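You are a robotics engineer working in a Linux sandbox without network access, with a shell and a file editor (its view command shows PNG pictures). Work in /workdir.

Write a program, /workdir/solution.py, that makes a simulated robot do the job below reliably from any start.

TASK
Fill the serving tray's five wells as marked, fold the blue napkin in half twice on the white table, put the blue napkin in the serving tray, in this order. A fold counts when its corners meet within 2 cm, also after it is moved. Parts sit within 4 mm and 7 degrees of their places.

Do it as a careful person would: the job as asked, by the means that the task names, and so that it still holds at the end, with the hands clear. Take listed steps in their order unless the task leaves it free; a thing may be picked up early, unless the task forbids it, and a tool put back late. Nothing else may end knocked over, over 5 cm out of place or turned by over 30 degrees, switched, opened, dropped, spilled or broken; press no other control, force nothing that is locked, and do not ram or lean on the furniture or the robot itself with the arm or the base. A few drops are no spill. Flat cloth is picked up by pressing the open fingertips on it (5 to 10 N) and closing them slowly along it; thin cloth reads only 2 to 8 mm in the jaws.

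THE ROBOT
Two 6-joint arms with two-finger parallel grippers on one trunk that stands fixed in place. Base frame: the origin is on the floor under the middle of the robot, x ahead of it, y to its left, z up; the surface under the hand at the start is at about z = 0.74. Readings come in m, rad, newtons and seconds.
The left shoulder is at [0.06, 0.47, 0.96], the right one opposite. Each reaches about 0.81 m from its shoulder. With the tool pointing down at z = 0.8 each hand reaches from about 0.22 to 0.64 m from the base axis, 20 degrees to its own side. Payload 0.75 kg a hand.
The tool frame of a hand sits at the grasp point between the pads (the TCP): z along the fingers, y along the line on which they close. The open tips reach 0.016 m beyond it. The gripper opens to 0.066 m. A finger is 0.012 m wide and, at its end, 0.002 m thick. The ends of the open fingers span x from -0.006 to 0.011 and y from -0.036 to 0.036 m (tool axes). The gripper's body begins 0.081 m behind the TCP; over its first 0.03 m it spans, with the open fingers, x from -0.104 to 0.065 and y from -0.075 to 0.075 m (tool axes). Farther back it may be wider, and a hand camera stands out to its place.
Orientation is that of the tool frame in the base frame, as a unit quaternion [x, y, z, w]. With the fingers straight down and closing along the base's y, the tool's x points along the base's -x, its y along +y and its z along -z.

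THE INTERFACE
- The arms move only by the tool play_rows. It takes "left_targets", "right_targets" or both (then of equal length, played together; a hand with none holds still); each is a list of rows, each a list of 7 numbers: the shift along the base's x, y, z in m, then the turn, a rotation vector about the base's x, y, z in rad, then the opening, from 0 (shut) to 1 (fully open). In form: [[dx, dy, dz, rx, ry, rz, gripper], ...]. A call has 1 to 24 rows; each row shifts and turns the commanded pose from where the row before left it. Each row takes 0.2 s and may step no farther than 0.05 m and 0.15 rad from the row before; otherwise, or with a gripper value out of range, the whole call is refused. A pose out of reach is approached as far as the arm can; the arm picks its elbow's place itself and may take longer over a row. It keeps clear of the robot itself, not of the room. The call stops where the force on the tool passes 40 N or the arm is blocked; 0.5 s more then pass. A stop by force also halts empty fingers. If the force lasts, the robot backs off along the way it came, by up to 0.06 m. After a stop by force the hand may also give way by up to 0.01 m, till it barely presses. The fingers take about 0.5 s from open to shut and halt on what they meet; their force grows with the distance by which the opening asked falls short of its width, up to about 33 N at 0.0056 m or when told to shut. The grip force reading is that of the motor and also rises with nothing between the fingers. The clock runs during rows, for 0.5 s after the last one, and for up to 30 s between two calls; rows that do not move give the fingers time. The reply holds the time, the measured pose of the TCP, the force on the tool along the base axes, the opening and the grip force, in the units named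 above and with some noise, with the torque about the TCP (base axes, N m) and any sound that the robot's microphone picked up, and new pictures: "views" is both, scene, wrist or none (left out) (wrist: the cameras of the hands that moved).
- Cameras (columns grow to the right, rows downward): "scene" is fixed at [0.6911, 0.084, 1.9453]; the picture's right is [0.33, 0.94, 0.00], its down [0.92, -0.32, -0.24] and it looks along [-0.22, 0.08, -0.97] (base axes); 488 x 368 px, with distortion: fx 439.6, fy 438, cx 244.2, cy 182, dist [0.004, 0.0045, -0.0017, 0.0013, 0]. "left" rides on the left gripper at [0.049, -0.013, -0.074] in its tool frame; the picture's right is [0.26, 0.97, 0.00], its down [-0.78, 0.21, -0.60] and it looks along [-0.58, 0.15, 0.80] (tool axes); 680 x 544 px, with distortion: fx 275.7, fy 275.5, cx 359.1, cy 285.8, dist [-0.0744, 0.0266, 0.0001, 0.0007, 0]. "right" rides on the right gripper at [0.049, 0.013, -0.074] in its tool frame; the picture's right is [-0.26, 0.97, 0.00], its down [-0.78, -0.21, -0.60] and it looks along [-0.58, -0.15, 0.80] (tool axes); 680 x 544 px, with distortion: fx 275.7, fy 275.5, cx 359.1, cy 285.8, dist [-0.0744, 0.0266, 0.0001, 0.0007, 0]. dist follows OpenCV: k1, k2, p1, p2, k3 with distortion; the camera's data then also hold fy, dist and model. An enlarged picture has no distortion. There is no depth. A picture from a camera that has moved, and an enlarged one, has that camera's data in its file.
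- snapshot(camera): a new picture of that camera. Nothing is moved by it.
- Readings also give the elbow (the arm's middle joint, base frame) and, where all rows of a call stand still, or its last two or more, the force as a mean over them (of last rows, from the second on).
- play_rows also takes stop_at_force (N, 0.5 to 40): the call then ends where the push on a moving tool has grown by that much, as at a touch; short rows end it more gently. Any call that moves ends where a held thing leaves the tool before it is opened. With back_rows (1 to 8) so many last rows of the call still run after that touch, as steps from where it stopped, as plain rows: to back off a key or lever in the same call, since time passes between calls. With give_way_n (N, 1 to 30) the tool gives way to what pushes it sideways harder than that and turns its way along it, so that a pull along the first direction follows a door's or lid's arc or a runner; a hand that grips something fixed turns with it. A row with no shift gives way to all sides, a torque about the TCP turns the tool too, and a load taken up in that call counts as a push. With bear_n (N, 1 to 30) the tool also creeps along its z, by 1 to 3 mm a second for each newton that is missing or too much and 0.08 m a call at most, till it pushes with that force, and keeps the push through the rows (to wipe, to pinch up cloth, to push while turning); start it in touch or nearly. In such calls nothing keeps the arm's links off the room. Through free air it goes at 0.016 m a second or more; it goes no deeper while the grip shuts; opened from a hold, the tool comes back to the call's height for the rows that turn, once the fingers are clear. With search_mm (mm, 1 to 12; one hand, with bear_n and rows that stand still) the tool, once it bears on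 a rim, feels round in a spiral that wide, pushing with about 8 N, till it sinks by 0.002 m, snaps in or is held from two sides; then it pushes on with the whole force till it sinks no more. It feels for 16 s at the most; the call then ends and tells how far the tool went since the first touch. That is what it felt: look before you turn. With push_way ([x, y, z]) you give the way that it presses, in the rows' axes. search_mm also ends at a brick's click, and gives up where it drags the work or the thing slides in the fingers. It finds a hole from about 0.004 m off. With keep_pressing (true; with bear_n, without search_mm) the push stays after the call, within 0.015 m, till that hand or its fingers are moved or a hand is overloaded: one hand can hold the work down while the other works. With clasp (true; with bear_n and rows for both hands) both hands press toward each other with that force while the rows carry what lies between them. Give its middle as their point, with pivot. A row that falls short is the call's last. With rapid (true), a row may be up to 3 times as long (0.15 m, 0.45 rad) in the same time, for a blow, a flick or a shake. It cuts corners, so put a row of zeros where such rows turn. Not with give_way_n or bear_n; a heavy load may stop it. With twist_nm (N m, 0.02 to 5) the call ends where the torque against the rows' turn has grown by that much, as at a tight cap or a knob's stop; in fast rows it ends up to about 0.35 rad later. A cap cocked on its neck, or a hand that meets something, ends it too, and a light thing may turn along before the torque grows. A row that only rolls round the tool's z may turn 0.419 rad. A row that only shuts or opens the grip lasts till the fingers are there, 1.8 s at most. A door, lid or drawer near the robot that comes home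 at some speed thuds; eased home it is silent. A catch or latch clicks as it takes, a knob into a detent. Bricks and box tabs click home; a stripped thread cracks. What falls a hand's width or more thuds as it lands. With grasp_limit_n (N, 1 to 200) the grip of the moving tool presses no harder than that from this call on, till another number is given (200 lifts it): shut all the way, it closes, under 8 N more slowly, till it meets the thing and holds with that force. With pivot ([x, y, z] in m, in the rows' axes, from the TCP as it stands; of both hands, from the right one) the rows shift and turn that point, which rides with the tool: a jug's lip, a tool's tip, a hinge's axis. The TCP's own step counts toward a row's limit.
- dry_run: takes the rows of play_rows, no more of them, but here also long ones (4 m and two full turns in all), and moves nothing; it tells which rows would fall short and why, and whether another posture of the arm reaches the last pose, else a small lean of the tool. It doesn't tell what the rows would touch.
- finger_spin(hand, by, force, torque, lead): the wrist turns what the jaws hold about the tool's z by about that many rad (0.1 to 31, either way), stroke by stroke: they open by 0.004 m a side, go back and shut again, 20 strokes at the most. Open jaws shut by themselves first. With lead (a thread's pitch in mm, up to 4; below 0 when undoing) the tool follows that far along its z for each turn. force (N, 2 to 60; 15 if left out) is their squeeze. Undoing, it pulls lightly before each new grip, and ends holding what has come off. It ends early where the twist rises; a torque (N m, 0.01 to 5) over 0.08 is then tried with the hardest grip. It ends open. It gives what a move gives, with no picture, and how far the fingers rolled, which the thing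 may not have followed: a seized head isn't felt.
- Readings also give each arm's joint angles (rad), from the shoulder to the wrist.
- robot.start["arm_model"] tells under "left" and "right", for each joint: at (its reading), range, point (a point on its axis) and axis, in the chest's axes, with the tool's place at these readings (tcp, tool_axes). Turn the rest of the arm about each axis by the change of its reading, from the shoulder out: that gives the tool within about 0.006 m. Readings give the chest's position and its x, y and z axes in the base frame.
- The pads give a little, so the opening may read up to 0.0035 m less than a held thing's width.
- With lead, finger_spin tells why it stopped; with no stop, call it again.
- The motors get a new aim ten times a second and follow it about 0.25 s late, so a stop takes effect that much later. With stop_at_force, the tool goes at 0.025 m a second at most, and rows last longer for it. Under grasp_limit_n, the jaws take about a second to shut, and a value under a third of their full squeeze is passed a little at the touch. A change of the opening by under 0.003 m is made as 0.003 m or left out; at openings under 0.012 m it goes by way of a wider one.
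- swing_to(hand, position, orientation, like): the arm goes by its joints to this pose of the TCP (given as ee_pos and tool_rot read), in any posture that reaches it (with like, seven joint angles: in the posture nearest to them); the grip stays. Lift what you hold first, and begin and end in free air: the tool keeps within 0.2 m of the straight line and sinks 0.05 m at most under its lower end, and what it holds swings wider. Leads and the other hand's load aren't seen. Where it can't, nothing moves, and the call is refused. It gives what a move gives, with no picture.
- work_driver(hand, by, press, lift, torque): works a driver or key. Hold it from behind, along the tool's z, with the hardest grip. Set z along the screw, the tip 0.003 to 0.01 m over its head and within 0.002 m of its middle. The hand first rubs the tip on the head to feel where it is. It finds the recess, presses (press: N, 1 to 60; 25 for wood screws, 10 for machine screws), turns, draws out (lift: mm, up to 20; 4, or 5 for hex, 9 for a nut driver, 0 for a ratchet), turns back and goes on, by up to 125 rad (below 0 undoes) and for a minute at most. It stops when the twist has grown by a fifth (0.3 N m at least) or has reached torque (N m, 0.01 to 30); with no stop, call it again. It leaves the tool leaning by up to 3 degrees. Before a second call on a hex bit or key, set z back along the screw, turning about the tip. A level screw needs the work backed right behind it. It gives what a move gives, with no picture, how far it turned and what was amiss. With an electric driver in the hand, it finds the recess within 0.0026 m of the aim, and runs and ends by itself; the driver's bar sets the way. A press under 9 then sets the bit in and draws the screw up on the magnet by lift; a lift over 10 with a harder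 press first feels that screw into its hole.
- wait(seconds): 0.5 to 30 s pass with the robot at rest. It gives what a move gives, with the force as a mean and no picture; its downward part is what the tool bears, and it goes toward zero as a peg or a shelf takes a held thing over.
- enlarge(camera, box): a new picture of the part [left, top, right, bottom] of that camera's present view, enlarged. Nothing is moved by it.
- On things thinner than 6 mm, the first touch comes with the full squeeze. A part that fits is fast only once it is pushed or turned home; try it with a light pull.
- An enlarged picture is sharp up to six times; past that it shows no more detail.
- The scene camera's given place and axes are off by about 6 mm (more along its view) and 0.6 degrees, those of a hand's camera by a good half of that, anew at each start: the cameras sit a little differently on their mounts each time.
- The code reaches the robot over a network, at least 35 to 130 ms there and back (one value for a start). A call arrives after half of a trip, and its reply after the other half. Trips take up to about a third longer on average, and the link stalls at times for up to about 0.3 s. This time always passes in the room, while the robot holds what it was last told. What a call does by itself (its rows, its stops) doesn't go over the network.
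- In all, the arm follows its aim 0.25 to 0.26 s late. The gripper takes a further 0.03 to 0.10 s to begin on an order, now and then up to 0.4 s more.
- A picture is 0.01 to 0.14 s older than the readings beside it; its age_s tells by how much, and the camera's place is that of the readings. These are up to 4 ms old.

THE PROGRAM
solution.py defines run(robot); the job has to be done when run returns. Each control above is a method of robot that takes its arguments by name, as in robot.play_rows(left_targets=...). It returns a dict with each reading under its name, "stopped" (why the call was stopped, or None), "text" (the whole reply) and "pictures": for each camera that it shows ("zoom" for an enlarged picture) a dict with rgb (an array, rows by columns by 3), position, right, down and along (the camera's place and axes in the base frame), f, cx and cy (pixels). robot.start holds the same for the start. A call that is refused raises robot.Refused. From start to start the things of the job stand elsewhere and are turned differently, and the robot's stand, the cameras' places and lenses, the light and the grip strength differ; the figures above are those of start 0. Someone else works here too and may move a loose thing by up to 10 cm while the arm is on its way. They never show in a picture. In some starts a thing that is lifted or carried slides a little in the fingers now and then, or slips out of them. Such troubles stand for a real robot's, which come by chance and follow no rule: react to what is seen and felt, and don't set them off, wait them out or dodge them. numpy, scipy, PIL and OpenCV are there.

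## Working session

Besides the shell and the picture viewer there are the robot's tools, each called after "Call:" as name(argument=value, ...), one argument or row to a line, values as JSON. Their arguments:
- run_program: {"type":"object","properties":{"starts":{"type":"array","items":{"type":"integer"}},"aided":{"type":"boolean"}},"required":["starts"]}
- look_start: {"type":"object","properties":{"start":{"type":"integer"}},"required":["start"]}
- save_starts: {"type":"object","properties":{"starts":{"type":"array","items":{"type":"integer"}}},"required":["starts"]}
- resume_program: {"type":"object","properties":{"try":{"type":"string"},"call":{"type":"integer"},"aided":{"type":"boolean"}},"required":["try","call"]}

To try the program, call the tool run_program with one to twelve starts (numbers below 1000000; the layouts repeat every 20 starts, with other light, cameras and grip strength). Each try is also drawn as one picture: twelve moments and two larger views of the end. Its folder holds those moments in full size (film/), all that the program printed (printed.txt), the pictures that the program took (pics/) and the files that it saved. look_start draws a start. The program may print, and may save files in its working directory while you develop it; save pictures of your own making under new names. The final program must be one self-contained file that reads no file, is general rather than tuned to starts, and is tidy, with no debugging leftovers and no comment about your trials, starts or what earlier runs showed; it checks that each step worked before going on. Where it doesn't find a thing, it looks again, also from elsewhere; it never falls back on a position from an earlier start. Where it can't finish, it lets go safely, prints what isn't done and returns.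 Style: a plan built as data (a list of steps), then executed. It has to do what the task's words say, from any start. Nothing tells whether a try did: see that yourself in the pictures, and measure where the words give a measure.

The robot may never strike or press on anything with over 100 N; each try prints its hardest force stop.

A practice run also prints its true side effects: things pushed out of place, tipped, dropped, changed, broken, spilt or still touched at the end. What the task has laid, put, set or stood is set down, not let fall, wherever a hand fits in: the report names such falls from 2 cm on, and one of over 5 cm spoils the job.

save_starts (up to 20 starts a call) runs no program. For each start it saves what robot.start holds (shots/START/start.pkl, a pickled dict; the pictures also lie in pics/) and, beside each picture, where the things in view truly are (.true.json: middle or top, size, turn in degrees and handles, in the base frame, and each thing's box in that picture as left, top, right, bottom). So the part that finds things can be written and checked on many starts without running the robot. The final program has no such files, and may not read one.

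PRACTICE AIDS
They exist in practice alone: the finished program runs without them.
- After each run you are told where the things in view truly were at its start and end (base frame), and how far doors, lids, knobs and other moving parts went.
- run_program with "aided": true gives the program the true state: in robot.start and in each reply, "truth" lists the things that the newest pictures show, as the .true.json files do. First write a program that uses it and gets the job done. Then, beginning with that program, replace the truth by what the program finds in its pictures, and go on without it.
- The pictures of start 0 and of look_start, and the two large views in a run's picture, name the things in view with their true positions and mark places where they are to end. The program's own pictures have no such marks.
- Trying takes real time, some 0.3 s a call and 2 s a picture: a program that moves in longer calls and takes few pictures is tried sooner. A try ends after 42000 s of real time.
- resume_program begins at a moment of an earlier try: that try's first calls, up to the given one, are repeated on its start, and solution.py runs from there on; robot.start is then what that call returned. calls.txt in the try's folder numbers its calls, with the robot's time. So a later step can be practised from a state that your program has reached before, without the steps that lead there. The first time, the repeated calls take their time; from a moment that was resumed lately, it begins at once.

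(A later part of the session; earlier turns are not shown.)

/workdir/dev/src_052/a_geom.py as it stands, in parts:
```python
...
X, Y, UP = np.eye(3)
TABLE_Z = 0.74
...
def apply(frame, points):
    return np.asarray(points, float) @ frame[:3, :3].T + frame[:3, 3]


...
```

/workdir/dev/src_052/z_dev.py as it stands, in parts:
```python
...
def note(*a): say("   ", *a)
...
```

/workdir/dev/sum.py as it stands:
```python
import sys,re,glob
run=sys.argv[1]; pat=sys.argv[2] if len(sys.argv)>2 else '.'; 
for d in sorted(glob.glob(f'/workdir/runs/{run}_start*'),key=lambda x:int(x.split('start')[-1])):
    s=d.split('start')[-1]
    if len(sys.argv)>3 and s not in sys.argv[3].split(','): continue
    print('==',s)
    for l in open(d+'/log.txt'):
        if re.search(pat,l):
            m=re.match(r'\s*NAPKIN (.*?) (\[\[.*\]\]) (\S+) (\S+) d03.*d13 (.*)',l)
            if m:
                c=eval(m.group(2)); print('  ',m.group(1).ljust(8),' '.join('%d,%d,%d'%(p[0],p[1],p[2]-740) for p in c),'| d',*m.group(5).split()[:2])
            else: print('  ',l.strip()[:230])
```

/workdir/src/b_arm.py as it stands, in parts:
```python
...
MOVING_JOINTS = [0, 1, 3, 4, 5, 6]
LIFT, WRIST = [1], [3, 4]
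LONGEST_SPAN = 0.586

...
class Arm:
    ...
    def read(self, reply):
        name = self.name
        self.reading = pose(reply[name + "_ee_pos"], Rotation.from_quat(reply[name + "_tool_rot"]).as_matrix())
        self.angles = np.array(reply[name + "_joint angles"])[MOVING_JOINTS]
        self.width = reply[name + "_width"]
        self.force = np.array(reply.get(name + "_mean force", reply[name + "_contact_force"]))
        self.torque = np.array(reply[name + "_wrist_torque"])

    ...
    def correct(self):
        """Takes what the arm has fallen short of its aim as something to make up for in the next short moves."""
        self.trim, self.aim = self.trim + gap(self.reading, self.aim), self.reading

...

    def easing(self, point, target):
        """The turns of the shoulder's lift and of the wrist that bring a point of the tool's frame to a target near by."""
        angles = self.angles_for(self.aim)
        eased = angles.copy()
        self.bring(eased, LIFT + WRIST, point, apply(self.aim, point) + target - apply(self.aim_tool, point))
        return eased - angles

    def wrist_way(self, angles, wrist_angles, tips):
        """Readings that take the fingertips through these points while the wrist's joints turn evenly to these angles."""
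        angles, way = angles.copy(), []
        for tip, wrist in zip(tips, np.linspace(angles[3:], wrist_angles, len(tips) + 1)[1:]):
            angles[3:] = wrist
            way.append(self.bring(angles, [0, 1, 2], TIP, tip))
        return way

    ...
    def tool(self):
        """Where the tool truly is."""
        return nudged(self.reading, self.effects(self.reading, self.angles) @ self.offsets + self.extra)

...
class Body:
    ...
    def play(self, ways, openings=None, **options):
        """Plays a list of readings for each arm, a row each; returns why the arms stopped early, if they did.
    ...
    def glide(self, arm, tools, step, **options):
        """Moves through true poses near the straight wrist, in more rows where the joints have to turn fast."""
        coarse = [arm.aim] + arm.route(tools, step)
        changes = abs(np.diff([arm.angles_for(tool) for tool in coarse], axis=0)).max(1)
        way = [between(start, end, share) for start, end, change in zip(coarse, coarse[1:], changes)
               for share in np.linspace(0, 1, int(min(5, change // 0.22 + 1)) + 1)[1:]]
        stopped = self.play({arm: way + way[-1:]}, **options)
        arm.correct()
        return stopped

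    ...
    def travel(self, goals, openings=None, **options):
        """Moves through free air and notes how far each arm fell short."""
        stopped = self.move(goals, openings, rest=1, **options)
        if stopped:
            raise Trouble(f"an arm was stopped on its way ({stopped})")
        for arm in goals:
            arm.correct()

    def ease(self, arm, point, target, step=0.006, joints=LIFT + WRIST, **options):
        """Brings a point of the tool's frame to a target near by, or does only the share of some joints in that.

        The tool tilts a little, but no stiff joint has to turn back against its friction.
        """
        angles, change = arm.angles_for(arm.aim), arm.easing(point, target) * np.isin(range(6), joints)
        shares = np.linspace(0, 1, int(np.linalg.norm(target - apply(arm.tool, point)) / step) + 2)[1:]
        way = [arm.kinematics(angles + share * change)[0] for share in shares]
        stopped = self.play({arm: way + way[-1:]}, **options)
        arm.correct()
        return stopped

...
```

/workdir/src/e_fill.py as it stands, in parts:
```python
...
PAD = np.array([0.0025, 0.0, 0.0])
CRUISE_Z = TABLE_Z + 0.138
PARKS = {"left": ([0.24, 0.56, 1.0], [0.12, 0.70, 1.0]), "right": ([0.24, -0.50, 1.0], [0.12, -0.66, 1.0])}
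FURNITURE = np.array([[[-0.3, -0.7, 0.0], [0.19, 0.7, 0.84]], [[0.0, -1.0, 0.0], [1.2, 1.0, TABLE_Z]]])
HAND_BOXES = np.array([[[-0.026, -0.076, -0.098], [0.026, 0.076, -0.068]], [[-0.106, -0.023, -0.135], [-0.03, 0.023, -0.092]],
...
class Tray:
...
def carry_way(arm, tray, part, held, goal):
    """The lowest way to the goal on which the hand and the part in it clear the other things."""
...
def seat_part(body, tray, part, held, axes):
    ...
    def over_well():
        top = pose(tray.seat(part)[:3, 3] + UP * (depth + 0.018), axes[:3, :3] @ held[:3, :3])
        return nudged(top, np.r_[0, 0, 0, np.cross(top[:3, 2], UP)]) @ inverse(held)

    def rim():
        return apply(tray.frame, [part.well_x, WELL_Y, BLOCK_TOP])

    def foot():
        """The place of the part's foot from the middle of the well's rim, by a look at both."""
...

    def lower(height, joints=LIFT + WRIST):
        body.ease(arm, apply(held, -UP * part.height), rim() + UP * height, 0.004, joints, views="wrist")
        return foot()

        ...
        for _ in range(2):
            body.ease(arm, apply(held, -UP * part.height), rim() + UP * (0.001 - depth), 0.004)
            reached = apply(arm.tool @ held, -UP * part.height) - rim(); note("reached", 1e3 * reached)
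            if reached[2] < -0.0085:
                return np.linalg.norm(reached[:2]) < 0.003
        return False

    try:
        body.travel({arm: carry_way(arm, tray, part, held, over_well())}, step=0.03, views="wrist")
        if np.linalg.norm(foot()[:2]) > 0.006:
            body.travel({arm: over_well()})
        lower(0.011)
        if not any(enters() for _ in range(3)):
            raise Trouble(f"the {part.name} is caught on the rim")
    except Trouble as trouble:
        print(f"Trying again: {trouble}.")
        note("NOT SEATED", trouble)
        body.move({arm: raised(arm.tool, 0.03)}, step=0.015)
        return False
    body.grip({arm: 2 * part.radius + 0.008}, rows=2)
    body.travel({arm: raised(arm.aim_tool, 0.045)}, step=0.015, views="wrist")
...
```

```bash
cd /workdir && cat dev/t68.py; python3 dev/t68.py 053 2>&1 | tail -40 | cut -c1-200; grep -n "Part(" src/d_tray_see.py
```

```text
"""bias of the estimated foot place (true minus estimated), along and across the camera's line of sight"""
import re,glob,sys,collections; sys.path.insert(0,'dev')
from calls import *
from scipy.spatial.transform import Rotation as R
W=dict(juice=-0.11246,dip=-0.04316,butter=0.02012,salt=0.07341,pepper=0.12135); rows=[]; LOC={}
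def find(r,n): return next((t for t in r.get('truth') or [] if n in t['name'] and 'centre' in t),None)
D=[d for run in sys.argv[1:] for d in sorted(glob.glob(f'runs/{run}_start*'))]; S0={}
for d in D:
    if not os.path.exists(d+'/start.pkl') if (os:=__import__('os')) else 0: continue
    st=pickle.load(open(d+'/start.pkl','rb'))
    if not st.get('truth') or not all(find(st,n) for n in W): continue
    t=find(st,'tray'); c=complex(*t['centre'][:2]); S0[d]=(c,t['yaw'],np.array([complex(*find(st,n)['centre'][:2]) for n in W]))
loc=np.mean([(p-c)*np.exp(-1j*np.radians(y)) for c,y,p in S0.values()],0)
for d,(c0,y0,p) in S0.items():
    run,s=d[5:].split('_start'); C=calls(run,s); a=np.r_[0,loc]; b=np.r_[c0,p]; k=np.vdot(a-a.mean(),b-b.mean()); k/=abs(k); o=b.mean()-k*a.mean()
    for blk in re.split(r'\n    grips ',open(d+'/log.txt').read())[1:]:
        part=blk.split()[0]; blk=blk.split('\n    righting')[0]; m=re.search(r'NOT SEATED (.*)',blk); lean=re.search(r'lean (\S+) (\S+)',blk); lean=float(lean.group(1))*float(lean.group(2))
        res='ok' if not m else 'rim' if 'rim' in m.group(1) else 'moved'; n=None; E=[]
        for l in blk.split('\n'):
            if l.startswith('['): n=int(l[1:l.index(']')])
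            f=re.match(r'\s+foot \w+ \w+ \[(.*?)\]',l)
            if f:
                r=C[n-1][2]; t=find(r,part); tr=find(r,'tray'); e=np.array(f.group(1).split(),float)
                if not t or not tr or t['tilt']>2 or e[2]<0.5 or abs(complex(*tr['centre'][:2])-c0)>1e-4 or tr['yaw']!=y0: continue
                x=R.from_quat(r['left_tool_rot']).as_matrix()[:,1]; u=complex(x[1],-x[0]); u/=abs(u)
                E.append((1e3*(complex(*t['centre'][:2])-o-k*complex(W[part],0.1283))-complex(*e[:2]))/u)
        if E: rows.append((part,int(s)%20,lean,res,len(re.findall('foot',blk)),np.mean(E)))
pickle.dump(rows,open('dev/t68.pkl','wb'))
for part in W:
    for lo,hi in ((-50,-25),(-25,-10),(-10,10),(10,25),(25,50)):
        v=np.array([r[5] for r in rows if r[0]==part and lo<=r[2]<hi])
        if len(v): print(part,lo,hi,len(v),'along %.1f±%.1f across %.1f±%.1f'%(v.real.mean(),v.real.std(),v.imag.mean(),v.imag.std()),[(r[1],r[3],round(float(r[5].real),1),round(float(r[5].imag),1)) for r in rows if r[0]==part and lo<=r[2]<hi and r[3]!='ok'])
juice -25 -10 1 along 5.1±0.0 across 0.7±0.0 [(16, 'rim', 5.1, 0.7)]
juice -10 10 5 along 0.0±0.2 across 0.0±0.4 []
juice 10 25 2 along 0.2±0.1 across -1.2±0.2 []
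juice 25 50 2 along -0.7±0.0 across -0.4±0.5 []
dip -25 -10 2 along 0.3±0.0 across 0.1±0.2 []
dip -10 10 5 along 0.4±0.2 across 0.2±0.2 []
dip 10 25 2 along 0.0±0.3 across 0.1±0.5 []
dip 25 50 2 along 0.5±0.1 across -0.0±0.3 []
butter -10 10 8 along 0.5±0.4 across 0.3±0.4 []
butter 10 25 1 along 0.5±0.0 across -0.4±0.0 []
butter 25 50 2 along 0.4±0.2 across -0.4±0.6 []
salt -50 -25 3 along -1.2±1.0 across 1.0±0.2 [(3, 'rim', -2.5, 1.0)]
salt -25 -10 1 along -1.6±0.0 across -0.2±0.0 []
salt -10 10 6 along -0.5±0.7 across -0.2±0.4 [(14, 'moved', 1.1, 0.4)]
salt 10 25 2 along -0.5±0.0 across -0.2±0.3 []
pepper -50 -25 5 along -0.8±0.7 across 1.0±0.6 [(2, 'rim', -1.0, 2.1)]
pepper -10 10 4 along -0.9±0.2 across -0.9±0.3 []
pepper 10 25 2 along -0.9±0.7 across -0.4±0.2 []
19:GLASS = Part("juice glass", 0.028, 0.0245, 0.080, 0.0024, 0, (0.05, 0.0), 0.1, 0.009, -0.11246, 0.02733, (-0.46, -0.77, -0.91, 0.4))
20:DIP = Part("dip pot", 0.025, 0.0215, 0.046, 0.003, 0, (-0.4, -0.3), 0.3, 0.003, -0.04316, 0.02436, (0.09, -0.54, -0.36, 0.25))
21:BUTTER = Part("butter pot", 0.0215, 0.018, 0.042, 0.003, 0, (0.15, -0.9), 0.3, 0.003, 0.02012, 0.02084, (-0.64, -0.76, -0.15, 0.35))
22:SALT = Part("salt shaker", 0.013, 0.013, 0.0535, 0.0, 6, (0.03, 0.0), 0.4, 0.011, 0.07341, 0.01531, (-0.69, -0.91, -1.03, 0.45))
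23:PEPPER = Part("pepper shaker", 0.013, 0.013, 0.0535, 0.0, 3, (0.03, 0.0), 0.4, 0.011, 0.12135, 0.01518, (0.6, 0.43, 0.3, 0.0))
```

```bash
cd /workdir && python3 - <<'E'
import re
p='src/b_arm.py'; t=open(p).read()
t=t.replace("LIFT, WRIST = [1], [3, 4]\n","")
a=t.index("    def easing(self"); b=t.index("    def wrist_way(")
t=t[:a]+t[b:]
a=t.index("    def ease(self"); b=t.index("        stopped = self.play({arm: way + way[-1:]}, **options)\n        arm.correct()",a)
old=open('dev/src_052/b_arm.py').read()
a0=old.index("    def ease(self"); b0=old.index("        stopped = self.play({arm: way + way[-1:]}, **options)\n        arm.correct()",a0)
t=t[:a]+old[a0:b0]+t[b:]
open(p,'w').write(t)
p='src/e_fill.py'; t=open(p).read()
a=t.index("    def lower(height, joints"); b=t.index("    try:\n        body.travel({arm: carry_way(arm, tray, part, held, over_well())}")
t=t[:a]+'''    def lower(height, aside=0.0):
        body.ease(arm, apply(held, -UP * part.height), rim() + UP * height + aside, 0.004, views="wrist")
        return foot() - aside

    def enters(ahead, across):
        """Lowers the foot at the well's middle, or a little beside it; False if it meets the rim."""
        aside = ahead * np.cross(arm.tool[:3, 1], UP) + across * arm.tool[:3, 1]
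        for height in (0.006, 0.004, 0.003, 0.002):
            if np.linalg.norm(lower(height, aside)[:2]) < 0.0008:
                break
        if lower(-0.005, aside)[2] > -0.0025:
            return False
        for _ in range(2):
            body.ease(arm, apply(held, -UP * part.height), rim() + UP * (0.001 - depth) + aside, 0.004)
            reached = apply(arm.tool @ held, -UP * part.height) - rim() - aside; note("reached", 1e3 * reached)
            if reached[2] < -0.0085:
                return np.linalg.norm(reached[:2]) < 0.003
        return False

'''+t[b:]
t=t.replace("        if not any(enters() for _ in range(3)):","        if not any(enters(*aim) for aim in WELL_AIMS):")
t=t.replace("CRUISE_Z = TABLE_Z + 0.138\n","CRUISE_Z = TABLE_Z + 0.138\nWELL_AIMS = ((0, 0), (0.001, -0.001), (0, 0), (-0.001, 0.001))\n")
open(p,'w').write(t)
E
grep -n "LIFT\|WRIST\b" src/*.py; diff dev/src_052/b_arm.py src/b_arm.py; dev/build.sh dev/e22.py
```

```text
5c5
< FULL_OPENING = 0.066
---
> FULL_OPENING, THINNEST_HOLD = 0.066, 0.0009
403,410d402
< 
<     def settle(self, goals, within=0.0015, tries=3):
<         """Brings the arms to their true poses despite the joints' friction."""
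<         for _ in range(tries):
<             self.travel(goals)
<             goals = {arm: goal for arm, goal in goals.items() if np.linalg.norm(gap(arm.tool, goal)[:3]) > within}
<             if not goals:
<                 break
built
```

Call:
run_program(
  starts=[127,134,147,154,120,122,123,130,133,136,125,131],
  aided=true,
)

```text
start 127: the program ran to its end; ended at 281 s after 150 calls; force stops 0; side effects: none; picture: runs/054_start127/film.png
truly, at the start (base frame, m): serving tray middle [0.461, 0.385, 0.756], turned 177.0 degrees; juice glass middle [0.377, 0.399, 0.786], turned 177.0 degrees; green dip pot middle [0.427, 0.492, 0.769], turned 177.0 degrees; yellow butter pot middle [0.526, 0.487, 0.767], turned 177.0 degrees; white salt shaker middle [0.557, 0.39, 0.773], turned 177.0 degrees; black pepper shaker middle [0.472, 0.394, 0.773], turned 177.0 degrees; blue napkin middle [0.481, -0.078, 0.74], its own corners [[0.306, 0.119, 0.741], [0.288, -0.244, 0.741], [0.647, -0.268, 0.741], [0.665, 0.094, 0.741]], 100% lying open; white table top [0.57, 0.13, 0.74], turned -90.0 degrees; serving tray top [0.463, 0.426, 0.746], turned 177.0 degrees
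truly, at the end (base frame, m): serving tray middle [0.461, 0.385, 0.756], turned 177.0 degrees; juice glass middle [0.566, 0.251, 0.798], turned 178.0 degrees; green dip pot middle [0.497, 0.254, 0.781], turned 140.0 degrees; yellow butter pot middle [0.435, 0.257, 0.779], turned 152.0 degrees; white salt shaker middle [0.381, 0.261, 0.785], turned 153.0 degrees; black pepper shaker middle [0.332, 0.263, 0.785], turned 153.0 degrees; blue napkin middle [0.427, 0.421, 0.75], its own corners [[0.513, 0.331, 0.749], [0.505, 0.329, 0.747], [0.506, 0.329, 0.748], [0.503, 0.332, 0.749]], 27% lying open; white table top [0.57, 0.13, 0.74], turned -90.0 degrees; serving tray top [0.463, 0.426, 0.746], turned 177.0 degrees; yellow screw cap middle [0.33, -0.493, 0.757], turned 0.0 degrees; blue screw cap middle [0.33, -0.558, 0.757], turned 0.0 degrees; red screw cap middle [0.33, -0.428, 0.757], turned 0.0 degrees; green screw cap middle [0.33, -0.623, 0.757], turned 0.0 degrees; white dripper middle [0.405, -0.501, 0.76], turned 0.0 degrees; white dripper middle [0.405, -0.549, 0.76], turned 0.0 degrees; white dripper middle [0.405, -0.453, 0.76], turned 0.0 degrees

start 134: the program ran to its end; ended at 314 s after 167 calls; force stops 0; side effects: none; picture: runs/054_start134/film.png
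truly, at the start (base frame, m): serving tray middle [0.528, 0.38, 0.756], turned -174.0 degrees; juice glass middle [0.442, 0.38, 0.786], turned -174.0 degrees; green dip pot middle [0.476, 0.48, 0.769], turned -174.0 degrees; yellow butter pot middle [0.576, 0.491, 0.767], turned -174.0 degrees; white salt shaker middle [0.621, 0.4, 0.773], turned -174.0 degrees; black pepper shaker middle [0.537, 0.391, 0.773], turned -174.0 degrees; blue napkin middle [0.434, -0.046, 0.74], its own corners [[0.232, 0.123, 0.741], [0.268, -0.239, 0.741], [0.627, -0.209, 0.741], [0.59, 0.152, 0.741]], 100% lying open; white table top [0.52, 0.13, 0.74], turned -90.0 degrees; serving tray top [0.523, 0.421, 0.746], turned -174.0 degrees
truly, at the end (base frame, m): serving tray middle [0.528, 0.38, 0.756], turned -174.0 degrees; juice glass middle [0.655, 0.265, 0.798], turned -156.0 degrees; green dip pot middle [0.585, 0.257, 0.781], turned 150.0 degrees; yellow butter pot middle [0.522, 0.25, 0.779], turned 163.0 degrees; white salt shaker middle [0.47, 0.244, 0.785], turned 161.0 degrees; black pepper shaker middle [0.42, 0.239, 0.785], turned 162.0 degrees; blue napkin middle [0.499, 0.409, 0.749], its own corners [[0.605, 0.35, 0.748], [0.605, 0.346, 0.747], [0.605, 0.345, 0.747], [0.595, 0.346, 0.749]], 27% lying open; white table top [0.52, 0.13, 0.74], turned -90.0 degrees; serving tray top [0.523, 0.421, 0.746], turned -174.0 degrees; yellow screw cap middle [0.28, -0.493, 0.757], turned 0.0 degrees; blue screw cap middle [0.28, -0.558, 0.757], turned 0.0 degrees; red screw cap middle [0.28, -0.428, 0.757], turned 0.0 degrees; white dripper middle [0.355, -0.501, 0.76], turned 0.0 degrees; white dripper middle [0.355, -0.549, 0.76], turned 0.0 degrees; white dripper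 middle [0.355, -0.453, 0.76], turned 0.0 degrees; green screw cap middle [0.28, -0.623, 0.757], turned 0.0 degrees
Trying again: the juice glass or the tray has moved.

start 147: the program ran to its end; ended at 255 s after 132 calls; force stops 0; side effects: none; picture: runs/054_start147/film.png
truly, at the start (base frame, m): serving tray middle [0.461, 0.385, 0.756], turned 177.0 degrees; juice glass middle [0.377, 0.399, 0.786], turned 177.0 degrees; green dip pot middle [0.427, 0.492, 0.769], turned 177.0 degrees; yellow butter pot middle [0.526, 0.487, 0.767], turned 177.0 degrees; white salt shaker middle [0.557, 0.39, 0.773], turned 177.0 degrees; black pepper shaker middle [0.472, 0.394, 0.773], turned 177.0 degrees; blue napkin middle [0.481, -0.078, 0.74], its own corners [[0.306, 0.119, 0.741], [0.288, -0.244, 0.741], [0.647, -0.268, 0.741], [0.665, 0.094, 0.741]], 100% lying open; white table top [0.57, 0.13, 0.74], turned -90.0 degrees; serving tray top [0.463, 0.426, 0.746], turned 177.0 degrees
truly, at the end (base frame, m): serving tray middle [0.461, 0.385, 0.756], turned 177.0 degrees; juice glass middle [0.567, 0.25, 0.798], turned 178.0 degrees; green dip pot middle [0.497, 0.255, 0.781], turned 141.0 degrees; yellow butter pot middle [0.434, 0.257, 0.779], turned 154.0 degrees; white salt shaker middle [0.383, 0.26, 0.785], turned 151.0 degrees; black pepper shaker middle [0.335, 0.263, 0.785], turned 177.0 degrees; blue napkin middle [0.444, -0.014, 0.744], its own corners [[0.558, -0.093, 0.741], [0.542, -0.059, 0.741], [0.542, -0.069, 0.741], [0.539, -0.102, 0.741]], 27% lying open; white table top [0.57, 0.13, 0.74], turned -90.0 degrees; serving tray top [0.463, 0.426, 0.746], turned 177.0 degrees; yellow screw cap middle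 [0.33, -0.493, 0.757], turned 0.0 degrees; blue screw cap middle [0.33, -0.558, 0.757], turned 0.0 degrees; red screw cap middle [0.33, -0.428, 0.757], turned 0.0 degrees; green screw cap middle [0.33, -0.623, 0.757], turned 0.0 degrees; white dripper middle [0.405, -0.501, 0.76], turned 0.0 degrees; white dripper middle [0.405, -0.549, 0.76], turned 0.0 degrees; white dripper middle [0.405, -0.453, 0.76], turned 0.0 degrees

start 154: the program ran to its end; ended at 697 s after 275 calls; force stops 0; side effects: none; picture: runs/054_start154/film.png
truly, at the start (base frame, m): serving tray middle [0.528, 0.38, 0.756], turned -174.0 degrees; juice glass middle [0.442, 0.38, 0.786], turned -174.0 degrees; green dip pot middle [0.476, 0.48, 0.769], turned -174.0 degrees; yellow butter pot middle [0.576, 0.491, 0.767], turned -174.0 degrees; white salt shaker middle [0.621, 0.4, 0.773], turned -174.0 degrees; black pepper shaker middle [0.537, 0.391, 0.773], turned -174.0 degrees; blue napkin middle [0.434, -0.046, 0.74], its own corners [[0.232, 0.123, 0.741], [0.268, -0.239, 0.741], [0.627, -0.209, 0.741], [0.59, 0.152, 0.741]], 100% lying open; white table top [0.52, 0.13, 0.74], turned -90.0 degrees; serving tray top [0.523, 0.421, 0.746], turned -174.0 degrees
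truly, at the end (base frame, m): serving tray middle [0.527, 0.38, 0.756], turned -174.0 degrees; juice glass middle [0.651, 0.265, 0.798], turned 173.0 degrees; green dip pot middle [0.583, 0.257, 0.781], turned 138.0 degrees; yellow butter pot middle [0.52, 0.251, 0.779], turned 162.0 degrees; white salt shaker middle [0.609, 0.451, 0.773], turned -170.0 degrees; black pepper shaker middle [0.42, 0.24, 0.785], turned 164.0 degrees; blue napkin middle [0.489, 0.407, 0.75], its own corners [[0.595, 0.341, 0.749], [0.587, 0.336, 0.747], [0.587, 0.332, 0.748], [0.586, 0.34, 0.749]], 27% lying open; white table top [0.52, 0.13, 0.74], turned -90.0 degrees; serving tray top [0.522, 0.421, 0.746], turned -174.0 degrees; yellow screw cap middle [0.28, -0.493, 0.757], turned 0.0 degrees; blue screw cap middle [0.28, -0.558, 0.757], turned 0.0 degrees; red screw cap middle [0.28, -0.428, 0.757], turned 0.0 degrees; white dripper middle [0.355, -0.549, 0.76], turned 0.0 degrees; green screw cap middle [0.28, -0.623, 0.757], turned 0.0 degrees; white dripper middle [0.355, -0.453, 0.76], turned 0.0 degrees; dripper stand middle [0.355, -0.525, 0.748], turned -90.0 degrees
Trying again: the dip pot or the tray has moved.
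The salt shaker has fallen over.
The salt shaker has fallen over.
The salt shaker has fallen over.
The salt shaker has fallen over.
The salt shaker has fallen over.
The salt shaker has fallen over.

start 120: the program ran to its end; ended at 381 s after 186 calls; force stops 0; side effects: none; picture: runs/054_start120/film.png
truly, at the start (base frame, m): serving tray middle [0.568, 0.34, 0.756], turned 86.0 degrees; juice glass middle [0.585, 0.424, 0.786], turned 86.0 degrees; green dip pot middle [0.676, 0.372, 0.769], turned 86.0 degrees; yellow butter pot middle [0.668, 0.272, 0.767], turned 86.0 degrees; white salt shaker middle [0.571, 0.245, 0.773], turned 86.0 degrees; black pepper shaker middle [0.578, 0.329, 0.773], turned 86.0 degrees; blue napkin middle [0.445, -0.02, 0.74], its own corners [[0.261, 0.169, 0.741], [0.259, -0.194, 0.741], [0.62, -0.203, 0.741], [0.622, 0.161, 0.741]], 100% lying open; white table top [0.52, 0.13, 0.74], turned -90.0 degrees; serving tray top [0.61, 0.337, 0.746], turned 86.0 degrees
truly, at the end (base frame, m): serving tray middle [0.568, 0.34, 0.756], turned 86.0 degrees; juice glass middle [0.432, 0.239, 0.798], turned 60.0 degrees; green dip pot middle [0.438, 0.307, 0.781], turned 119.0 degrees; yellow butter pot middle [0.443, 0.37, 0.779], turned 136.0 degrees; white salt shaker middle [0.445, 0.422, 0.785], turned 109.0 degrees; black pepper shaker middle [0.451, 0.47, 0.785], turned 111.0 degrees; blue napkin middle [0.447, -0.016, 0.744], its own corners [[0.566, -0.067, 0.743], [0.553, -0.06, 0.741], [0.557, -0.062, 0.742], [0.555, -0.073, 0.742]], 26% lying open; white table top [0.52, 0.13, 0.74], turned -90.0 degrees; serving tray top [0.61, 0.337, 0.746], turned 86.0 degrees; yellow screw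 cap middle [0.28, -0.493, 0.757], turned 0.0 degrees; blue screw cap middle [0.28, -0.558, 0.757], turned 0.0 degrees; red screw cap middle [0.28, -0.428, 0.757], turned 0.0 degrees; white dripper middle [0.355, -0.501, 0.76], turned 0.0 degrees; white dripper middle [0.355, -0.453, 0.76], turned 0.0 degrees; white dripper middle [0.355, -0.549, 0.76], turned 0.0 degrees; green screw cap middle [0.28, -0.623, 0.757], turned 0.0 degrees
Trying again: the butter pot or the tray has moved.
Trying again: the butter pot or the tray has moved.
Trying again: an arm was stopped on its way (stopped in row 5 (left hand): the held thing left the tool; the commanded pose is now the measured one).

start 122: the program ran to its end; ended at 698 s after 349 calls; force stops 1, the hardest at 40 N; side effects: none; picture: runs/054_start122/film.png
truly, at the start (base frame, m): serving tray middle [0.565, 0.343, 0.756], turned -88.0 degrees; juice glass middle [0.557, 0.258, 0.786], turned -88.0 degrees; green dip pot middle [0.461, 0.3, 0.769], turned -88.0 degrees; yellow butter pot middle [0.458, 0.4, 0.767], turned -88.0 degrees; white salt shaker middle [0.552, 0.438, 0.773], turned -88.0 degrees; black pepper shaker middle [0.554, 0.353, 0.773], turned -88.0 degrees; blue napkin middle [0.442, -0.074, 0.74], its own corners [[0.27, 0.125, 0.741], [0.247, -0.237, 0.741], [0.606, -0.266, 0.741], [0.628, 0.096, 0.741]], 100% lying open; white table top [0.52, 0.13, 0.74], turned -90.0 degrees; serving tray top [0.523, 0.342, 0.746], turned -88.0 degrees
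truly, at the end (base frame, m): serving tray middle [0.565, 0.343, 0.756], turned -88.0 degrees; juice glass middle [0.689, 0.46, 0.798], turned -89.0 degrees; green dip pot middle [0.692, 0.39, 0.781], turned -78.0 degrees; yellow butter pot middle [0.693, 0.326, 0.779], turned 39.0 degrees; white salt shaker middle [0.694, 0.275, 0.785], turned -103.0 degrees; black pepper shaker middle [0.695, 0.227, 0.785], turned -95.0 degrees; blue napkin middle [0.527, 0.332, 0.75], its own corners [[0.624, 0.26, 0.749], [0.621, 0.26, 0.747], [0.621, 0.254, 0.747], [0.617, 0.248, 0.748]], 27% lying open; white table top [0.52, 0.13, 0.74], turned -90.0 degrees; serving tray top [0.523, 0.342, 0.746], turned -88.0 degrees; yellow screw cap middle [0.28, -0.493, 0.757], turned 0.0 degrees; blue screw cap middle [0.28, -0.558, 0.757], turned 0.0 degrees; red screw cap middle [0.28, -0.428, 0.757], turned 0.0 degrees; white dripper middle [0.355, -0.501, 0.76], turned 0.0 degrees; white dripper middle [0.355, -0.549, 0.76], turned 0.0 degrees; white dripper middle [0.355, -0.453, 0.76], turned 0.0 degrees; green screw cap middle [0.28, -0.623, 0.757], turned 0.0 degrees
Trying again: the butter pot is caught on the rim.
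Trying again: an arm was stopped on its way (stopped in row 13 (left hand): the force on the tool passed its limit at 40 N (the readings are from after the stop); the commanded pose is now the measured one).
Trying again: the pepper shaker or the tray has moved.
Trying again: the juice glass or the tray has moved.
Trying again: the juice glass or the tray has moved.
Trying again: the juice glass or the tray has moved.

start 123: the program ran to its end; ended at 351 s after 189 calls; force stops 0; side effects: none; picture: runs/054_start123/film.png
truly, at the start (base frame, m): serving tray middle [0.558, 0.372, 0.756], turned -77.0 degrees; juice glass middle [0.567, 0.287, 0.786], turned -77.0 degrees; green dip pot middle [0.464, 0.31, 0.769], turned -77.0 degrees; yellow butter pot middle [0.442, 0.408, 0.767], turned -77.0 degrees; white salt shaker middle [0.527, 0.463, 0.773], turned -77.0 degrees; black pepper shaker middle [0.546, 0.38, 0.773], turned -77.0 degrees; blue napkin middle [0.495, -0.02, 0.74], its own corners [[0.311, 0.169, 0.741], [0.309, -0.194, 0.741], [0.67, -0.203, 0.741], [0.672, 0.161, 0.741]], 100% lying open; white table top [0.57, 0.13, 0.74], turned -90.0 degrees; serving tray top [0.517, 0.363, 0.746], turned -77.0 degrees
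truly, at the end (base frame, m): serving tray middle [0.558, 0.372, 0.756], turned -77.0 degrees; juice glass middle [0.658, 0.509, 0.798], turned -53.0 degrees; green dip pot middle [0.673, 0.443, 0.781], turned 56.0 degrees; yellow butter pot middle [0.688, 0.38, 0.779], turned -62.0 degrees; white salt shaker middle [0.697, 0.329, 0.785], turned -7.0 degrees; black pepper shaker middle [0.708, 0.282, 0.785], turned -131.0 degrees; blue napkin middle [0.523, 0.358, 0.749], its own corners [[0.634, 0.309, 0.748], [0.632, 0.3, 0.747], [0.632, 0.299, 0.748], [0.624, 0.302, 0.749]], 27% lying open; white table top [0.57, 0.13, 0.74], turned -90.0 degrees; serving tray top [0.517, 0.363, 0.746], turned -77.0 degrees; yellow screw cap middle [0.33, -0.493, 0.757], turned 0.0 degrees; red screw cap middle [0.33, -0.428, 0.757], turned 0.0 degrees; blue screw cap middle [0.33, -0.558, 0.757], turned 0.0 degrees; white dripper middle [0.405, -0.501, 0.76], turned 0.0 degrees; white dripper middle [0.405, -0.453, 0.76], turned 0.0 degrees; green screw cap middle [0.33, -0.623, 0.757], turned 0.0 degrees; white dripper middle [0.405, -0.549, 0.76], turned 0.0 degrees
Trying again: the pepper shaker is caught on the rim.

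start 130: the program ran to its end; ended at 498 s after 261 calls; force stops 0; side effects: none; picture: runs/054_start130/film.png
truly, at the start (base frame, m): serving tray middle [0.608, 0.373, 0.756], turned -12.0 degrees; juice glass middle [0.69, 0.347, 0.786], turned -12.0 degrees; green dip pot middle [0.627, 0.263, 0.769], turned -12.0 degrees; yellow butter pot middle [0.529, 0.283, 0.767], turned -12.0 degrees; white salt shaker middle [0.513, 0.383, 0.773], turned -12.0 degrees; black pepper shaker middle [0.597, 0.366, 0.773], turned -12.0 degrees; blue napkin middle [0.506, -0.069, 0.74], its own corners [[0.336, 0.132, 0.741], [0.309, -0.229, 0.741], [0.667, -0.263, 0.741], [0.695, 0.099, 0.741]], 100% lying open; white table top [0.57, 0.13, 0.74], turned -90.0 degrees; serving tray top [0.6, 0.333, 0.746], turned -12.0 degrees
truly, at the end (base frame, m): serving tray middle [0.608, 0.373, 0.756], turned -11.0 degrees; juice glass middle [0.522, 0.521, 0.798], turned 1.0 degrees; green dip pot middle [0.592, 0.507, 0.781], turned 27.0 degrees; yellow butter pot middle [0.652, 0.495, 0.779], turned 83.0 degrees; white salt shaker middle [0.706, 0.483, 0.785], turned 2.0 degrees; black pepper shaker middle [0.751, 0.475, 0.785], turned -69.0 degrees; blue napkin middle [0.599, 0.325, 0.749], its own corners [[0.674, 0.225, 0.747], [0.666, 0.222, 0.747], [0.664, 0.223, 0.748], [0.66, 0.224, 0.749]], 26% lying open; white table top [0.57, 0.13, 0.74], turned -90.0 degrees; serving tray top [0.6, 0.333, 0.746], turned -11.0 degrees; yellow screw cap middle [0.33, -0.493, 0.757], turned 0.0 degrees; blue screw cap middle [0.33, -0.558, 0.757], turned 0.0 degrees; red screw cap middle [0.33, -0.428, 0.757], turned 0.0 degrees; green screw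 cap middle [0.33, -0.623, 0.757], turned 0.0 degrees; white dripper middle [0.405, -0.501, 0.76], turned 0.0 degrees; white dripper middle [0.405, -0.453, 0.76], turned 0.0 degrees; white dripper middle [0.405, -0.549, 0.76], turned 0.0 degrees
Trying again: an arm was stopped on its way (stopped in row 6 (left hand): the held thing left the tool; the commanded pose is now the measured one).
The pepper shaker has fallen over.
The pepper shaker has fallen over.
Trying again: the pepper shaker is caught on the rim.
Trying again: the pepper shaker is caught on the rim.

start 133: the program ran to its end; ended at 301 s after 150 calls; force stops 0; side effects: none; picture: runs/054_start133/film.png
truly, at the start (base frame, m): serving tray middle [0.611, 0.399, 0.756], turned 2.0 degrees; juice glass middle [0.696, 0.392, 0.786], turned 2.0 degrees; green dip pot middle [0.655, 0.296, 0.769], turned 2.0 degrees; yellow butter pot middle [0.555, 0.292, 0.767], turned 2.0 degrees; white salt shaker middle [0.516, 0.385, 0.773], turned 2.0 degrees; black pepper shaker middle [0.601, 0.388, 0.773], turned 2.0 degrees; blue napkin middle [0.434, -0.015, 0.74], its own corners [[0.254, 0.178, 0.741], [0.245, -0.185, 0.741], [0.605, -0.201, 0.741], [0.614, 0.162, 0.741]], 100% lying open; white table top [0.52, 0.18, 0.74], turned -90.0 degrees; serving tray top [0.612, 0.357, 0.746], turned 2.0 degrees; red screw cap middle [0.28, -0.378, 0.757], turned 0.0 degrees; white dripper middle [0.355, -0.403, 0.76], turned 0.0 degrees
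truly, at the end (base frame, m): serving tray middle [0.611, 0.399, 0.756], turned 2.0 degrees; juice glass middle [0.494, 0.522, 0.798], turned -2.0 degrees; green dip pot middle [0.562, 0.525, 0.781], turned -3.0 degrees; yellow butter pot middle [0.625, 0.528, 0.779], turned 27.0 degrees; white salt shaker middle [0.679, 0.53, 0.785], turned 16.0 degrees; black pepper shaker middle [0.727, 0.532, 0.785], turned 14.0 degrees; blue napkin middle [0.62, 0.349, 0.75], its own corners [[0.723, 0.28, 0.748], [0.716, 0.274, 0.747], [0.715, 0.272, 0.747], [0.713, 0.277, 0.748]], 27% lying open; white table top [0.52, 0.18, 0.74], turned -90.0 degrees; serving tray top [0.612, 0.357, 0.746], turned 2.0 degrees; blue screw cap middle [0.28, -0.508, 0.757], turned 0.0 degrees; yellow screw cap middle [0.28, -0.443, 0.757], turned 0.0 degrees; green screw cap middle [0.28, -0.573, 0.757], turned 0.0 degrees; white dripper middle [0.355, -0.499, 0.76], turned 0.0 degrees; white dripper middle [0.355, -0.547, 0.76], turned 0.0 degrees; red screw cap middle [0.28, -0.378, 0.757], turned 0.0 degrees; dripper stand middle [0.355, -0.475, 0.748], turned -90.0 degrees

start 136: the program ran to its end; ended at 491 s after 251 calls; force stops 0; side effects: none; picture: runs/054_start136/film.png
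truly, at the start (base frame, m): serving tray middle [0.528, 0.376, 0.756], turned -81.0 degrees; juice glass middle [0.53, 0.291, 0.786], turned -81.0 degrees; green dip pot middle [0.43, 0.321, 0.769], turned -81.0 degrees; yellow butter pot middle [0.415, 0.42, 0.767], turned -81.0 degrees; white salt shaker middle [0.504, 0.469, 0.773], turned -81.0 degrees; black pepper shaker middle [0.516, 0.385, 0.773], turned -81.0 degrees; blue napkin middle [0.451, -0.076, 0.74], its own corners [[0.287, 0.13, 0.741], [0.25, -0.231, 0.741], [0.607, -0.275, 0.741], [0.644, 0.086, 0.741]], 100% lying open; white table top [0.52, 0.13, 0.74], turned -90.0 degrees; serving tray top [0.487, 0.37, 0.746], turned -81.0 degrees
truly, at the end (base frame, m): serving tray middle [0.526, 0.377, 0.756], turned -82.0 degrees; juice glass middle [0.636, 0.506, 0.798], turned -57.0 degrees; green dip pot middle [0.646, 0.438, 0.781], turned -71.0 degrees; yellow butter pot middle [0.656, 0.376, 0.779], turned 51.0 degrees; white salt shaker middle [0.662, 0.323, 0.785], turned -126.0 degrees; black pepper shaker middle [0.67, 0.276, 0.785], turned -24.0 degrees; blue napkin middle [0.483, 0.364, 0.75], its own corners [[0.583, 0.292, 0.748], [0.58, 0.289, 0.747], [0.579, 0.29, 0.748], [0.571, 0.289, 0.749]], 26% lying open; white table top [0.52, 0.13, 0.74], turned -90.0 degrees; serving tray top [0.485, 0.371, 0.746], turned -82.0 degrees; yellow screw cap middle [0.28, -0.493, 0.757], turned 0.0 degrees; red screw cap middle [0.28, -0.428, 0.757], turned 0.0 degrees; blue screw cap middle [0.28, -0.558, 0.757], turned 0.0 degrees; white dripper middle [0.355, -0.501, 0.76], turned 0.0 degrees; white dripper middle [0.355, -0.453, 0.76], turned 0.0 degrees; white dripper middle [0.355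, -0.549, 0.76], turned 0.0 degrees; green screw cap middle [0.28, -0.623, 0.757], turned 0.0 degrees
Trying again: the pepper shaker is caught on the rim.
Trying again: an arm was stopped on its way (stopped in row 6 (left hand): the held thing left the tool; the commanded pose is now the measured one).
The pepper shaker has fallen over.
Trying again: the pepper shaker is caught on the rim.

start 125: the program ran to its end; ended at 530 s after 266 calls; force stops 0; side effects: none; picture: runs/054_start125/film.png
truly, at the start (base frame, m): serving tray middle [0.476, 0.392, 0.756], turned 81.0 degrees; juice glass middle [0.499, 0.475, 0.786], turned 81.0 degrees; green dip pot middle [0.586, 0.416, 0.769], turned 81.0 degrees; yellow butter pot middle [0.57, 0.317, 0.767], turned 81.0 degrees; white salt shaker middle [0.471, 0.297, 0.773], turned 81.0 degrees; black pepper shaker middle [0.484, 0.381, 0.773], turned 81.0 degrees; blue napkin middle [0.479, -0.053, 0.74], its own corners [[0.296, 0.136, 0.741], [0.293, -0.227, 0.741], [0.653, -0.236, 0.741], [0.656, 0.127, 0.741]], 100% lying open; white table top [0.57, 0.13, 0.74], turned -90.0 degrees; serving tray top [0.517, 0.386, 0.746], turned 81.0 degrees
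truly, at the end (base frame, m): serving tray middle [0.477, 0.391, 0.756], turned 81.0 degrees; juice glass middle [0.333, 0.301, 0.798], turned 43.0 degrees; green dip pot middle [0.343, 0.368, 0.781], turned 31.0 degrees; yellow butter pot middle [0.359, 0.426, 0.785], turned 88.0 degrees; white salt shaker middle [0.36, 0.483, 0.785], turned 107.0 degrees; black pepper shaker middle [0.369, 0.529, 0.785], turned 117.0 degrees; blue napkin middle [0.51, 0.378, 0.749], its own corners [[0.583, 0.276, 0.747], [0.575, 0.275, 0.747], [0.575, 0.275, 0.748], [0.567, 0.275, 0.748]], 26% lying open; white table top [0.57, 0.13, 0.74], turned -90.0 degrees; serving tray top [0.518, 0.385, 0.746], turned 81.0 degrees; yellow screw cap middle [0.33, -0.493, 0.757], turned 0.0 degrees; blue screw cap middle [0.33, -0.558, 0.757], turned 0.0 degrees; red screw cap middle [0.33, -0.428, 0.757], turned 0.0 degrees; green screw cap middle [0.33, -0.623, 0.757], turned 0.0 degrees; white dripper middle [0.405, -0.549, 0.76], turned 0.0 degrees; white dripper middle [0.405, -0.453, 0.76], turned 0.0 degrees; dripper stand middle [0.405, -0.525, 0.748], turned -90.0 degrees
Trying again: the butter pot or the tray has moved.
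Trying again: the butter pot or the tray has moved.
The butter pot has fallen over.
The butter pot has fallen over.
The butter pot has fallen over.
The butter pot has fallen over.
The butter pot has fallen over.

start 131: the program ran to its end; ended at 415 s after 191 calls; force stops 0; side effects: none; picture: runs/054_start131/film.png
truly, at the start (base frame, m): serving tray middle [0.527, 0.384, 0.756], turned 85.0 degrees; juice glass middle [0.544, 0.468, 0.786], turned 85.0 degrees; green dip pot middle [0.635, 0.415, 0.769], turned 85.0 degrees; yellow butter pot middle [0.627, 0.316, 0.767], turned 85.0 degrees; white salt shaker middle [0.529, 0.289, 0.773], turned 85.0 degrees; black pepper shaker middle [0.536, 0.373, 0.773], turned 85.0 degrees; blue napkin middle [0.467, -0.003, 0.74], its own corners [[0.259, 0.158, 0.741], [0.308, -0.202, 0.741], [0.665, -0.159, 0.741], [0.616, 0.201, 0.741]], 100% lying open; white table top [0.52, 0.18, 0.74], turned -90.0 degrees; serving tray top [0.569, 0.381, 0.746], turned 85.0 degrees
truly, at the end (base frame, m): serving tray middle [0.527, 0.384, 0.756], turned 85.0 degrees; juice glass middle [0.391, 0.283, 0.798], turned 50.0 degrees; green dip pot middle [0.395, 0.352, 0.781], turned 61.0 degrees; yellow butter pot middle [0.402, 0.415, 0.779], turned 100.0 degrees; white salt shaker middle [0.405, 0.467, 0.785], turned -175.0 degrees; black pepper shaker middle [0.411, 0.515, 0.785], turned 110.0 degrees; blue napkin middle [0.576, 0.365, 0.75], its own corners [[0.667, 0.283, 0.747], [0.66, 0.277, 0.747], [0.661, 0.275, 0.748], [0.655, 0.282, 0.749]], 27% lying open; white table top [0.52, 0.18, 0.74], turned -90.0 degrees; serving tray top [0.569, 0.381, 0.746], turned 85.0 degrees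; blue screw cap middle [0.28, -0.508, 0.757], turned 0.0 degrees; yellow screw cap middle [0.28, -0.443, 0.757], turned 0.0 degrees; green screw cap middle [0.28, -0.573, 0.757], turned 0.0 degrees; white dripper middle [0.355, -0.499, 0.76], turned 0.0 degrees; white dripper middle [0.355, -0.547, 0.76], turned 0.0 degrees; white dripper middle [0.355, -0.451, 0.76], turned 0.0 degrees; red screw cap middle [0.28, -0.378, 0.757], turned 0.0 degrees
Trying again: an arm was stopped on its way (stopped in row 5 (left hand): the held thing left the tool; the commanded pose is now the measured one).
The salt shaker has fallen over.
The salt shaker has fallen over.
```

```bash
cd /workdir && python3 dev/sum.py 054 'SPREAD (fold1|left off|before carry|END)|TROUBLE|CRASH|FINAL|FOLD2' | cut -c1-190
```

```text
== 120
   SPREAD fold1 370 [[2, 368, 1], [-1, 2, 1], [1, -2, 2], [-15, 364, 2]] at [529, -349] top 0.761 0.51
   SPREAD left off 15 [[10, -7, 3], [-2, 1, 1], [2, -1, 2], [-1, -12, 2]] at [558, -68] top 0.767 0.26
   FOLD2 misses closed, open [[23, -30], [15, 9]]
   TROUBLE the corners of the second fold do not meet
== 122
   SPREAD fold1 372 [[5, 369, 1], [0, 3, 1], [0, -3, 1], [-8, 364, 2]] at [538, -316] top 0.758 0.52
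   SPREAD left off 12 [[2, -7, 2], [0, 3, 1], [0, -3, 2], [-4, -8, 2]] at [574, -76] top 0.769 0.27
   FOLD2 misses closed, open [[7, -2], [10, -1]]
   SPREAD before carry 12 [[-1, 7, 2], [0, -3, 1], [0, 3, 2], [5, 8, 2]] at [574, -76] top 0.769 0.27
   SPREAD END 14 [[-3, -3, 9], [0, -3, 7], [0, 3, 7], [5, 9, 8]] at [630, 260] top 0.774 0.27
   FINAL seated 5 margins [51, 27] [31, 18] sides [186, 189]
== 123
   SPREAD fold1 367 [[4, 366, 1], [0, 1, 1], [0, -1, 1], [-11, 363, 2]] at [526, -330] top 0.759 0.52
   SPREAD left off 13 [[9, -2, 1], [0, 2, 1], [0, -2, 1], [-4, -5, 2]] at [563, -86] top 0.767 0.27
   FOLD2 misses closed, open [[13, -8], [14, 0]]
   SPREAD before carry 13 [[-9, 3, 1], [0, -1, 1], [0, 1, 1], [4, 5, 2]] at [563, -86] top 0.767 0.27
   SPREAD END 12 [[-5, -8, 8], [0, 0, 7], [0, 0, 8], [7, -5, 9]] at [631, 287] top 0.769 0.27
   FINAL seated 5 margins [50, 22] [29, 14] sides [183, 188]
== 125
   TROUBLE the butter pot is not in its well
   SPREAD fold1 371 [[4, 369, 1], [1, 3, 1], [-1, -3, 1], [-9, 364, 2]] at [523, -266] top 0.761 0.51
   SPREAD left off 22 [[7, -15, 1], [0, 3, 1], [0, -3, 2], [-5, -19, 1]] at [545, -67] top 0.763 0.27
   FOLD2 misses closed, open [[14, -30], [15, -19]]
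   SPREAD before carry 22 [[-5, 16, 1], [0, -3, 1], [0, 3, 2], [8, 18, 1]] at [545, -67] top 0.763 0.27
   SPREAD END 16 [[-8, -3, 7], [0, 0, 7], [0, 0, 8], [8, 2, 8]] at [569, 284] top 0.768 0.26
   FINAL seated 4 margins [40, 32] [56, 10] sides [186, 184]
   TROUBLE a part has left its well
== 127
   SPREAD fold1 371 [[3, 369, 1], [0, 2, 1], [0, -2, 2], [-8, 364, 2]] at [541, -276] top 0.757 0.51
   SPREAD left off 10 [[3, -3, 2], [0, 2, 1], [0, -2, 2], [-6, -5, 3]] at [569, -72] top 0.769 0.27
   FOLD2 misses closed, open [[8, -2], [11, 1]]
   SPREAD before carry 10 [[-3, 3, 2], [0, -2, 1], [0, 2, 2], [7, 4, 3]] at [569, -72] top 0.769 0.27
   SPREAD END 10 [[-7, -2, 9], [1, 0, 7], [-1, 0, 8], [3, -3, 9]] at [521, 336] top 0.77 0.27
   FINAL seated 5 margins [84, 30] [12, 13] sides [185, 188]
== 130
   SPREAD fold1 371 [[4, 369, 1], [1, 2, 1], [-1, -2, 1], [-9, 364, 2]] at [524, -300] top 0.758 0.52
   SPREAD left off 13 [[9, -7, 1], [0, 2, 1], [0, -2, 1], [-1, -10, 1]] at [547, -73] top 0.764 0.26
   FOLD2 misses closed, open [[19, -26], [15, 6]]
   SPREAD before carry 13 [[-7, 9, 1], [-1, -2, 1], [1, 2, 1], [3, 10, 1]] at [547, -73] top 0.764 0.26
   SPREAD END 14 [[-9, -4, 7], [-1, 0, 7], [1, 0, 8], [5, -1, 9]] at [670, 215] top 0.769 0.26
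   FINAL seated 5 margins [50, 11] [47, 29] sides [185, 186]
== 131
   SPREAD fold1 365 [[5, 364, 1], [0, 2, 1], [0, -2, 2], [-7, 360, 2]] at [524, -280] top 0.761 0.52
   SPREAD left off 12 [[8, -4, 3], [-1, 1, 1], [1, -1, 2], [-4, -7, 3]] at [540, -70] top 0.765 0.26
   FOLD2 misses closed, open [[16, -25], [13, 8]]
   SPREAD before carry 12 [[-7, 5, 3], [1, -1, 1], [-1, 1, 2], [5, 6, 3]] at [540, -70] top 0.765 0.26
   SPREAD END 12 [[-7, -7, 7], [0, -1, 7], [0, 1, 8], [5, -6, 9]] at [661, 273] top 0.77 0.27
   FINAL seated 4 margins [23, 15] [62, 24] sides [182, 183]
   TROUBLE a part has left its well
== 133
   SPREAD fold1 370 [[4, 368, 1], [1, 2, 1], [-1, -2, 1], [-9, 362, 2]] at [529, -279] top 0.761 0.52
   SPREAD left off 12 [[10, -2, 1], [1, 2, 1], [-1, -2, 1], [-1, -3, 2]] at [561, -64] top 0.765 0.27
   FOLD2 misses closed, open [[11, -2], [14, 1]]
   SPREAD before carry 12 [[-10, 3, 1], [-1, -2, 1], [1, 2, 1], [1, 3, 2]] at [561, -64] top 0.765 0.27
   SPREAD END 11 [[-9, -6, 8], [-1, -1, 7], [1, 1, 7], [2, -4, 8]] at [722, 275] top 0.77 0.27
   FINAL seated 5 margins [51, 3] [36, 25] sides [185, 185]
== 134
   SPREAD fold1 371 [[2, 368, 1], [1, 3, 1], [-1, -3, 1], [-8, 363, 2]] at [530, -296] top 0.762 0.52
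   SPREAD left off 13 [[3, -8, 2], [1, 2, 1], [-1, -2, 1], [-6, -9, 2]] at [566, -62] top 0.766 0.26
   FOLD2 misses closed, open [[9, -8], [10, 0]]
   SPREAD before carry 13 [[-2, 8, 2], [-1, -2, 1], [1, 2, 1], [7, 8, 2]] at [566, -62] top 0.766 0.26
   SPREAD END 11 [[-1, -4, 8], [0, 0, 7], [0, 0, 7], [10, -3, 9]] at [616, 349] top 0.77 0.27
   FINAL seated 5 margins [69, 22] [14, 0] sides [184, 186]
== 136
   SPREAD fold1 371 [[3, 369, 1], [0, 2, 1], [0, -2, 2], [-9, 365, 2]] at [534, -297] top 0.765 0.52
   SPREAD left off 13 [[8, -7, 1], [0, 2, 1], [0, -2, 2], [-3, -11, 2]] at [560, -58] top 0.767 0.27
   FOLD2 misses closed, open [[18, -25], [13, 9]]
   SPREAD before carry 13 [[-6, 9, 1], [0, -2, 1], [0, 2, 2], [5, 10, 2]] at [560, -58] top 0.767 0.27
   SPREAD END 13 [[-4, -2, 8], [0, 1, 7], [0, -1, 8], [9, -1, 9]] at [585, 282] top 0.771 0.26
   FINAL seated 5 margins [57, 20] [39, 29] sides [183, 183]
== 147
   SPREAD fold1 375 [[-5, 369, 1], [1, 6, 1], [-1, -6, 1], [-7, 359, 2]] at [521, -257] top 0.757 0.52
   SPREAD left off 49 [[-16, -28, 33], [1, 5, 1], [-1, -5, 1], [-7, -37, 1]] at [539, -42] top 0.773 0.27
   FOLD2 misses closed, open [[19, -38], [21, -26]]
   TROUBLE the corners of the second fold do not meet
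== 154
   TROUBLE the salt shaker is not in its well
   SPREAD fold1 367 [[3, 365, 1], [0, 2, 1], [0, -2, 2], [-11, 361, 2]] at [513, -266] top 0.762 0.51
   SPREAD left off 10 [[8, -1, 3], [0, 2, 1], [0, -2, 1], [-2, -3, 2]] at [530, -72] top 0.767 0.27
   FOLD2 misses closed, open [[10, -3], [13, 0]]
   SPREAD before carry 10 [[-8, 2, 3], [0, -2, 1], [0, 2, 1], [2, 3, 2]] at [530, -72] top 0.767 0.27
   SPREAD END 12 [[-9, -5, 9], [0, -2, 7], [0, 2, 8], [0, -6, 9]] at [579, 351] top 0.772 0.27
   FINAL seated 4 margins [79, 29] [10, 4] sides [186, 186]
   TROUBLE a part has left its well
```

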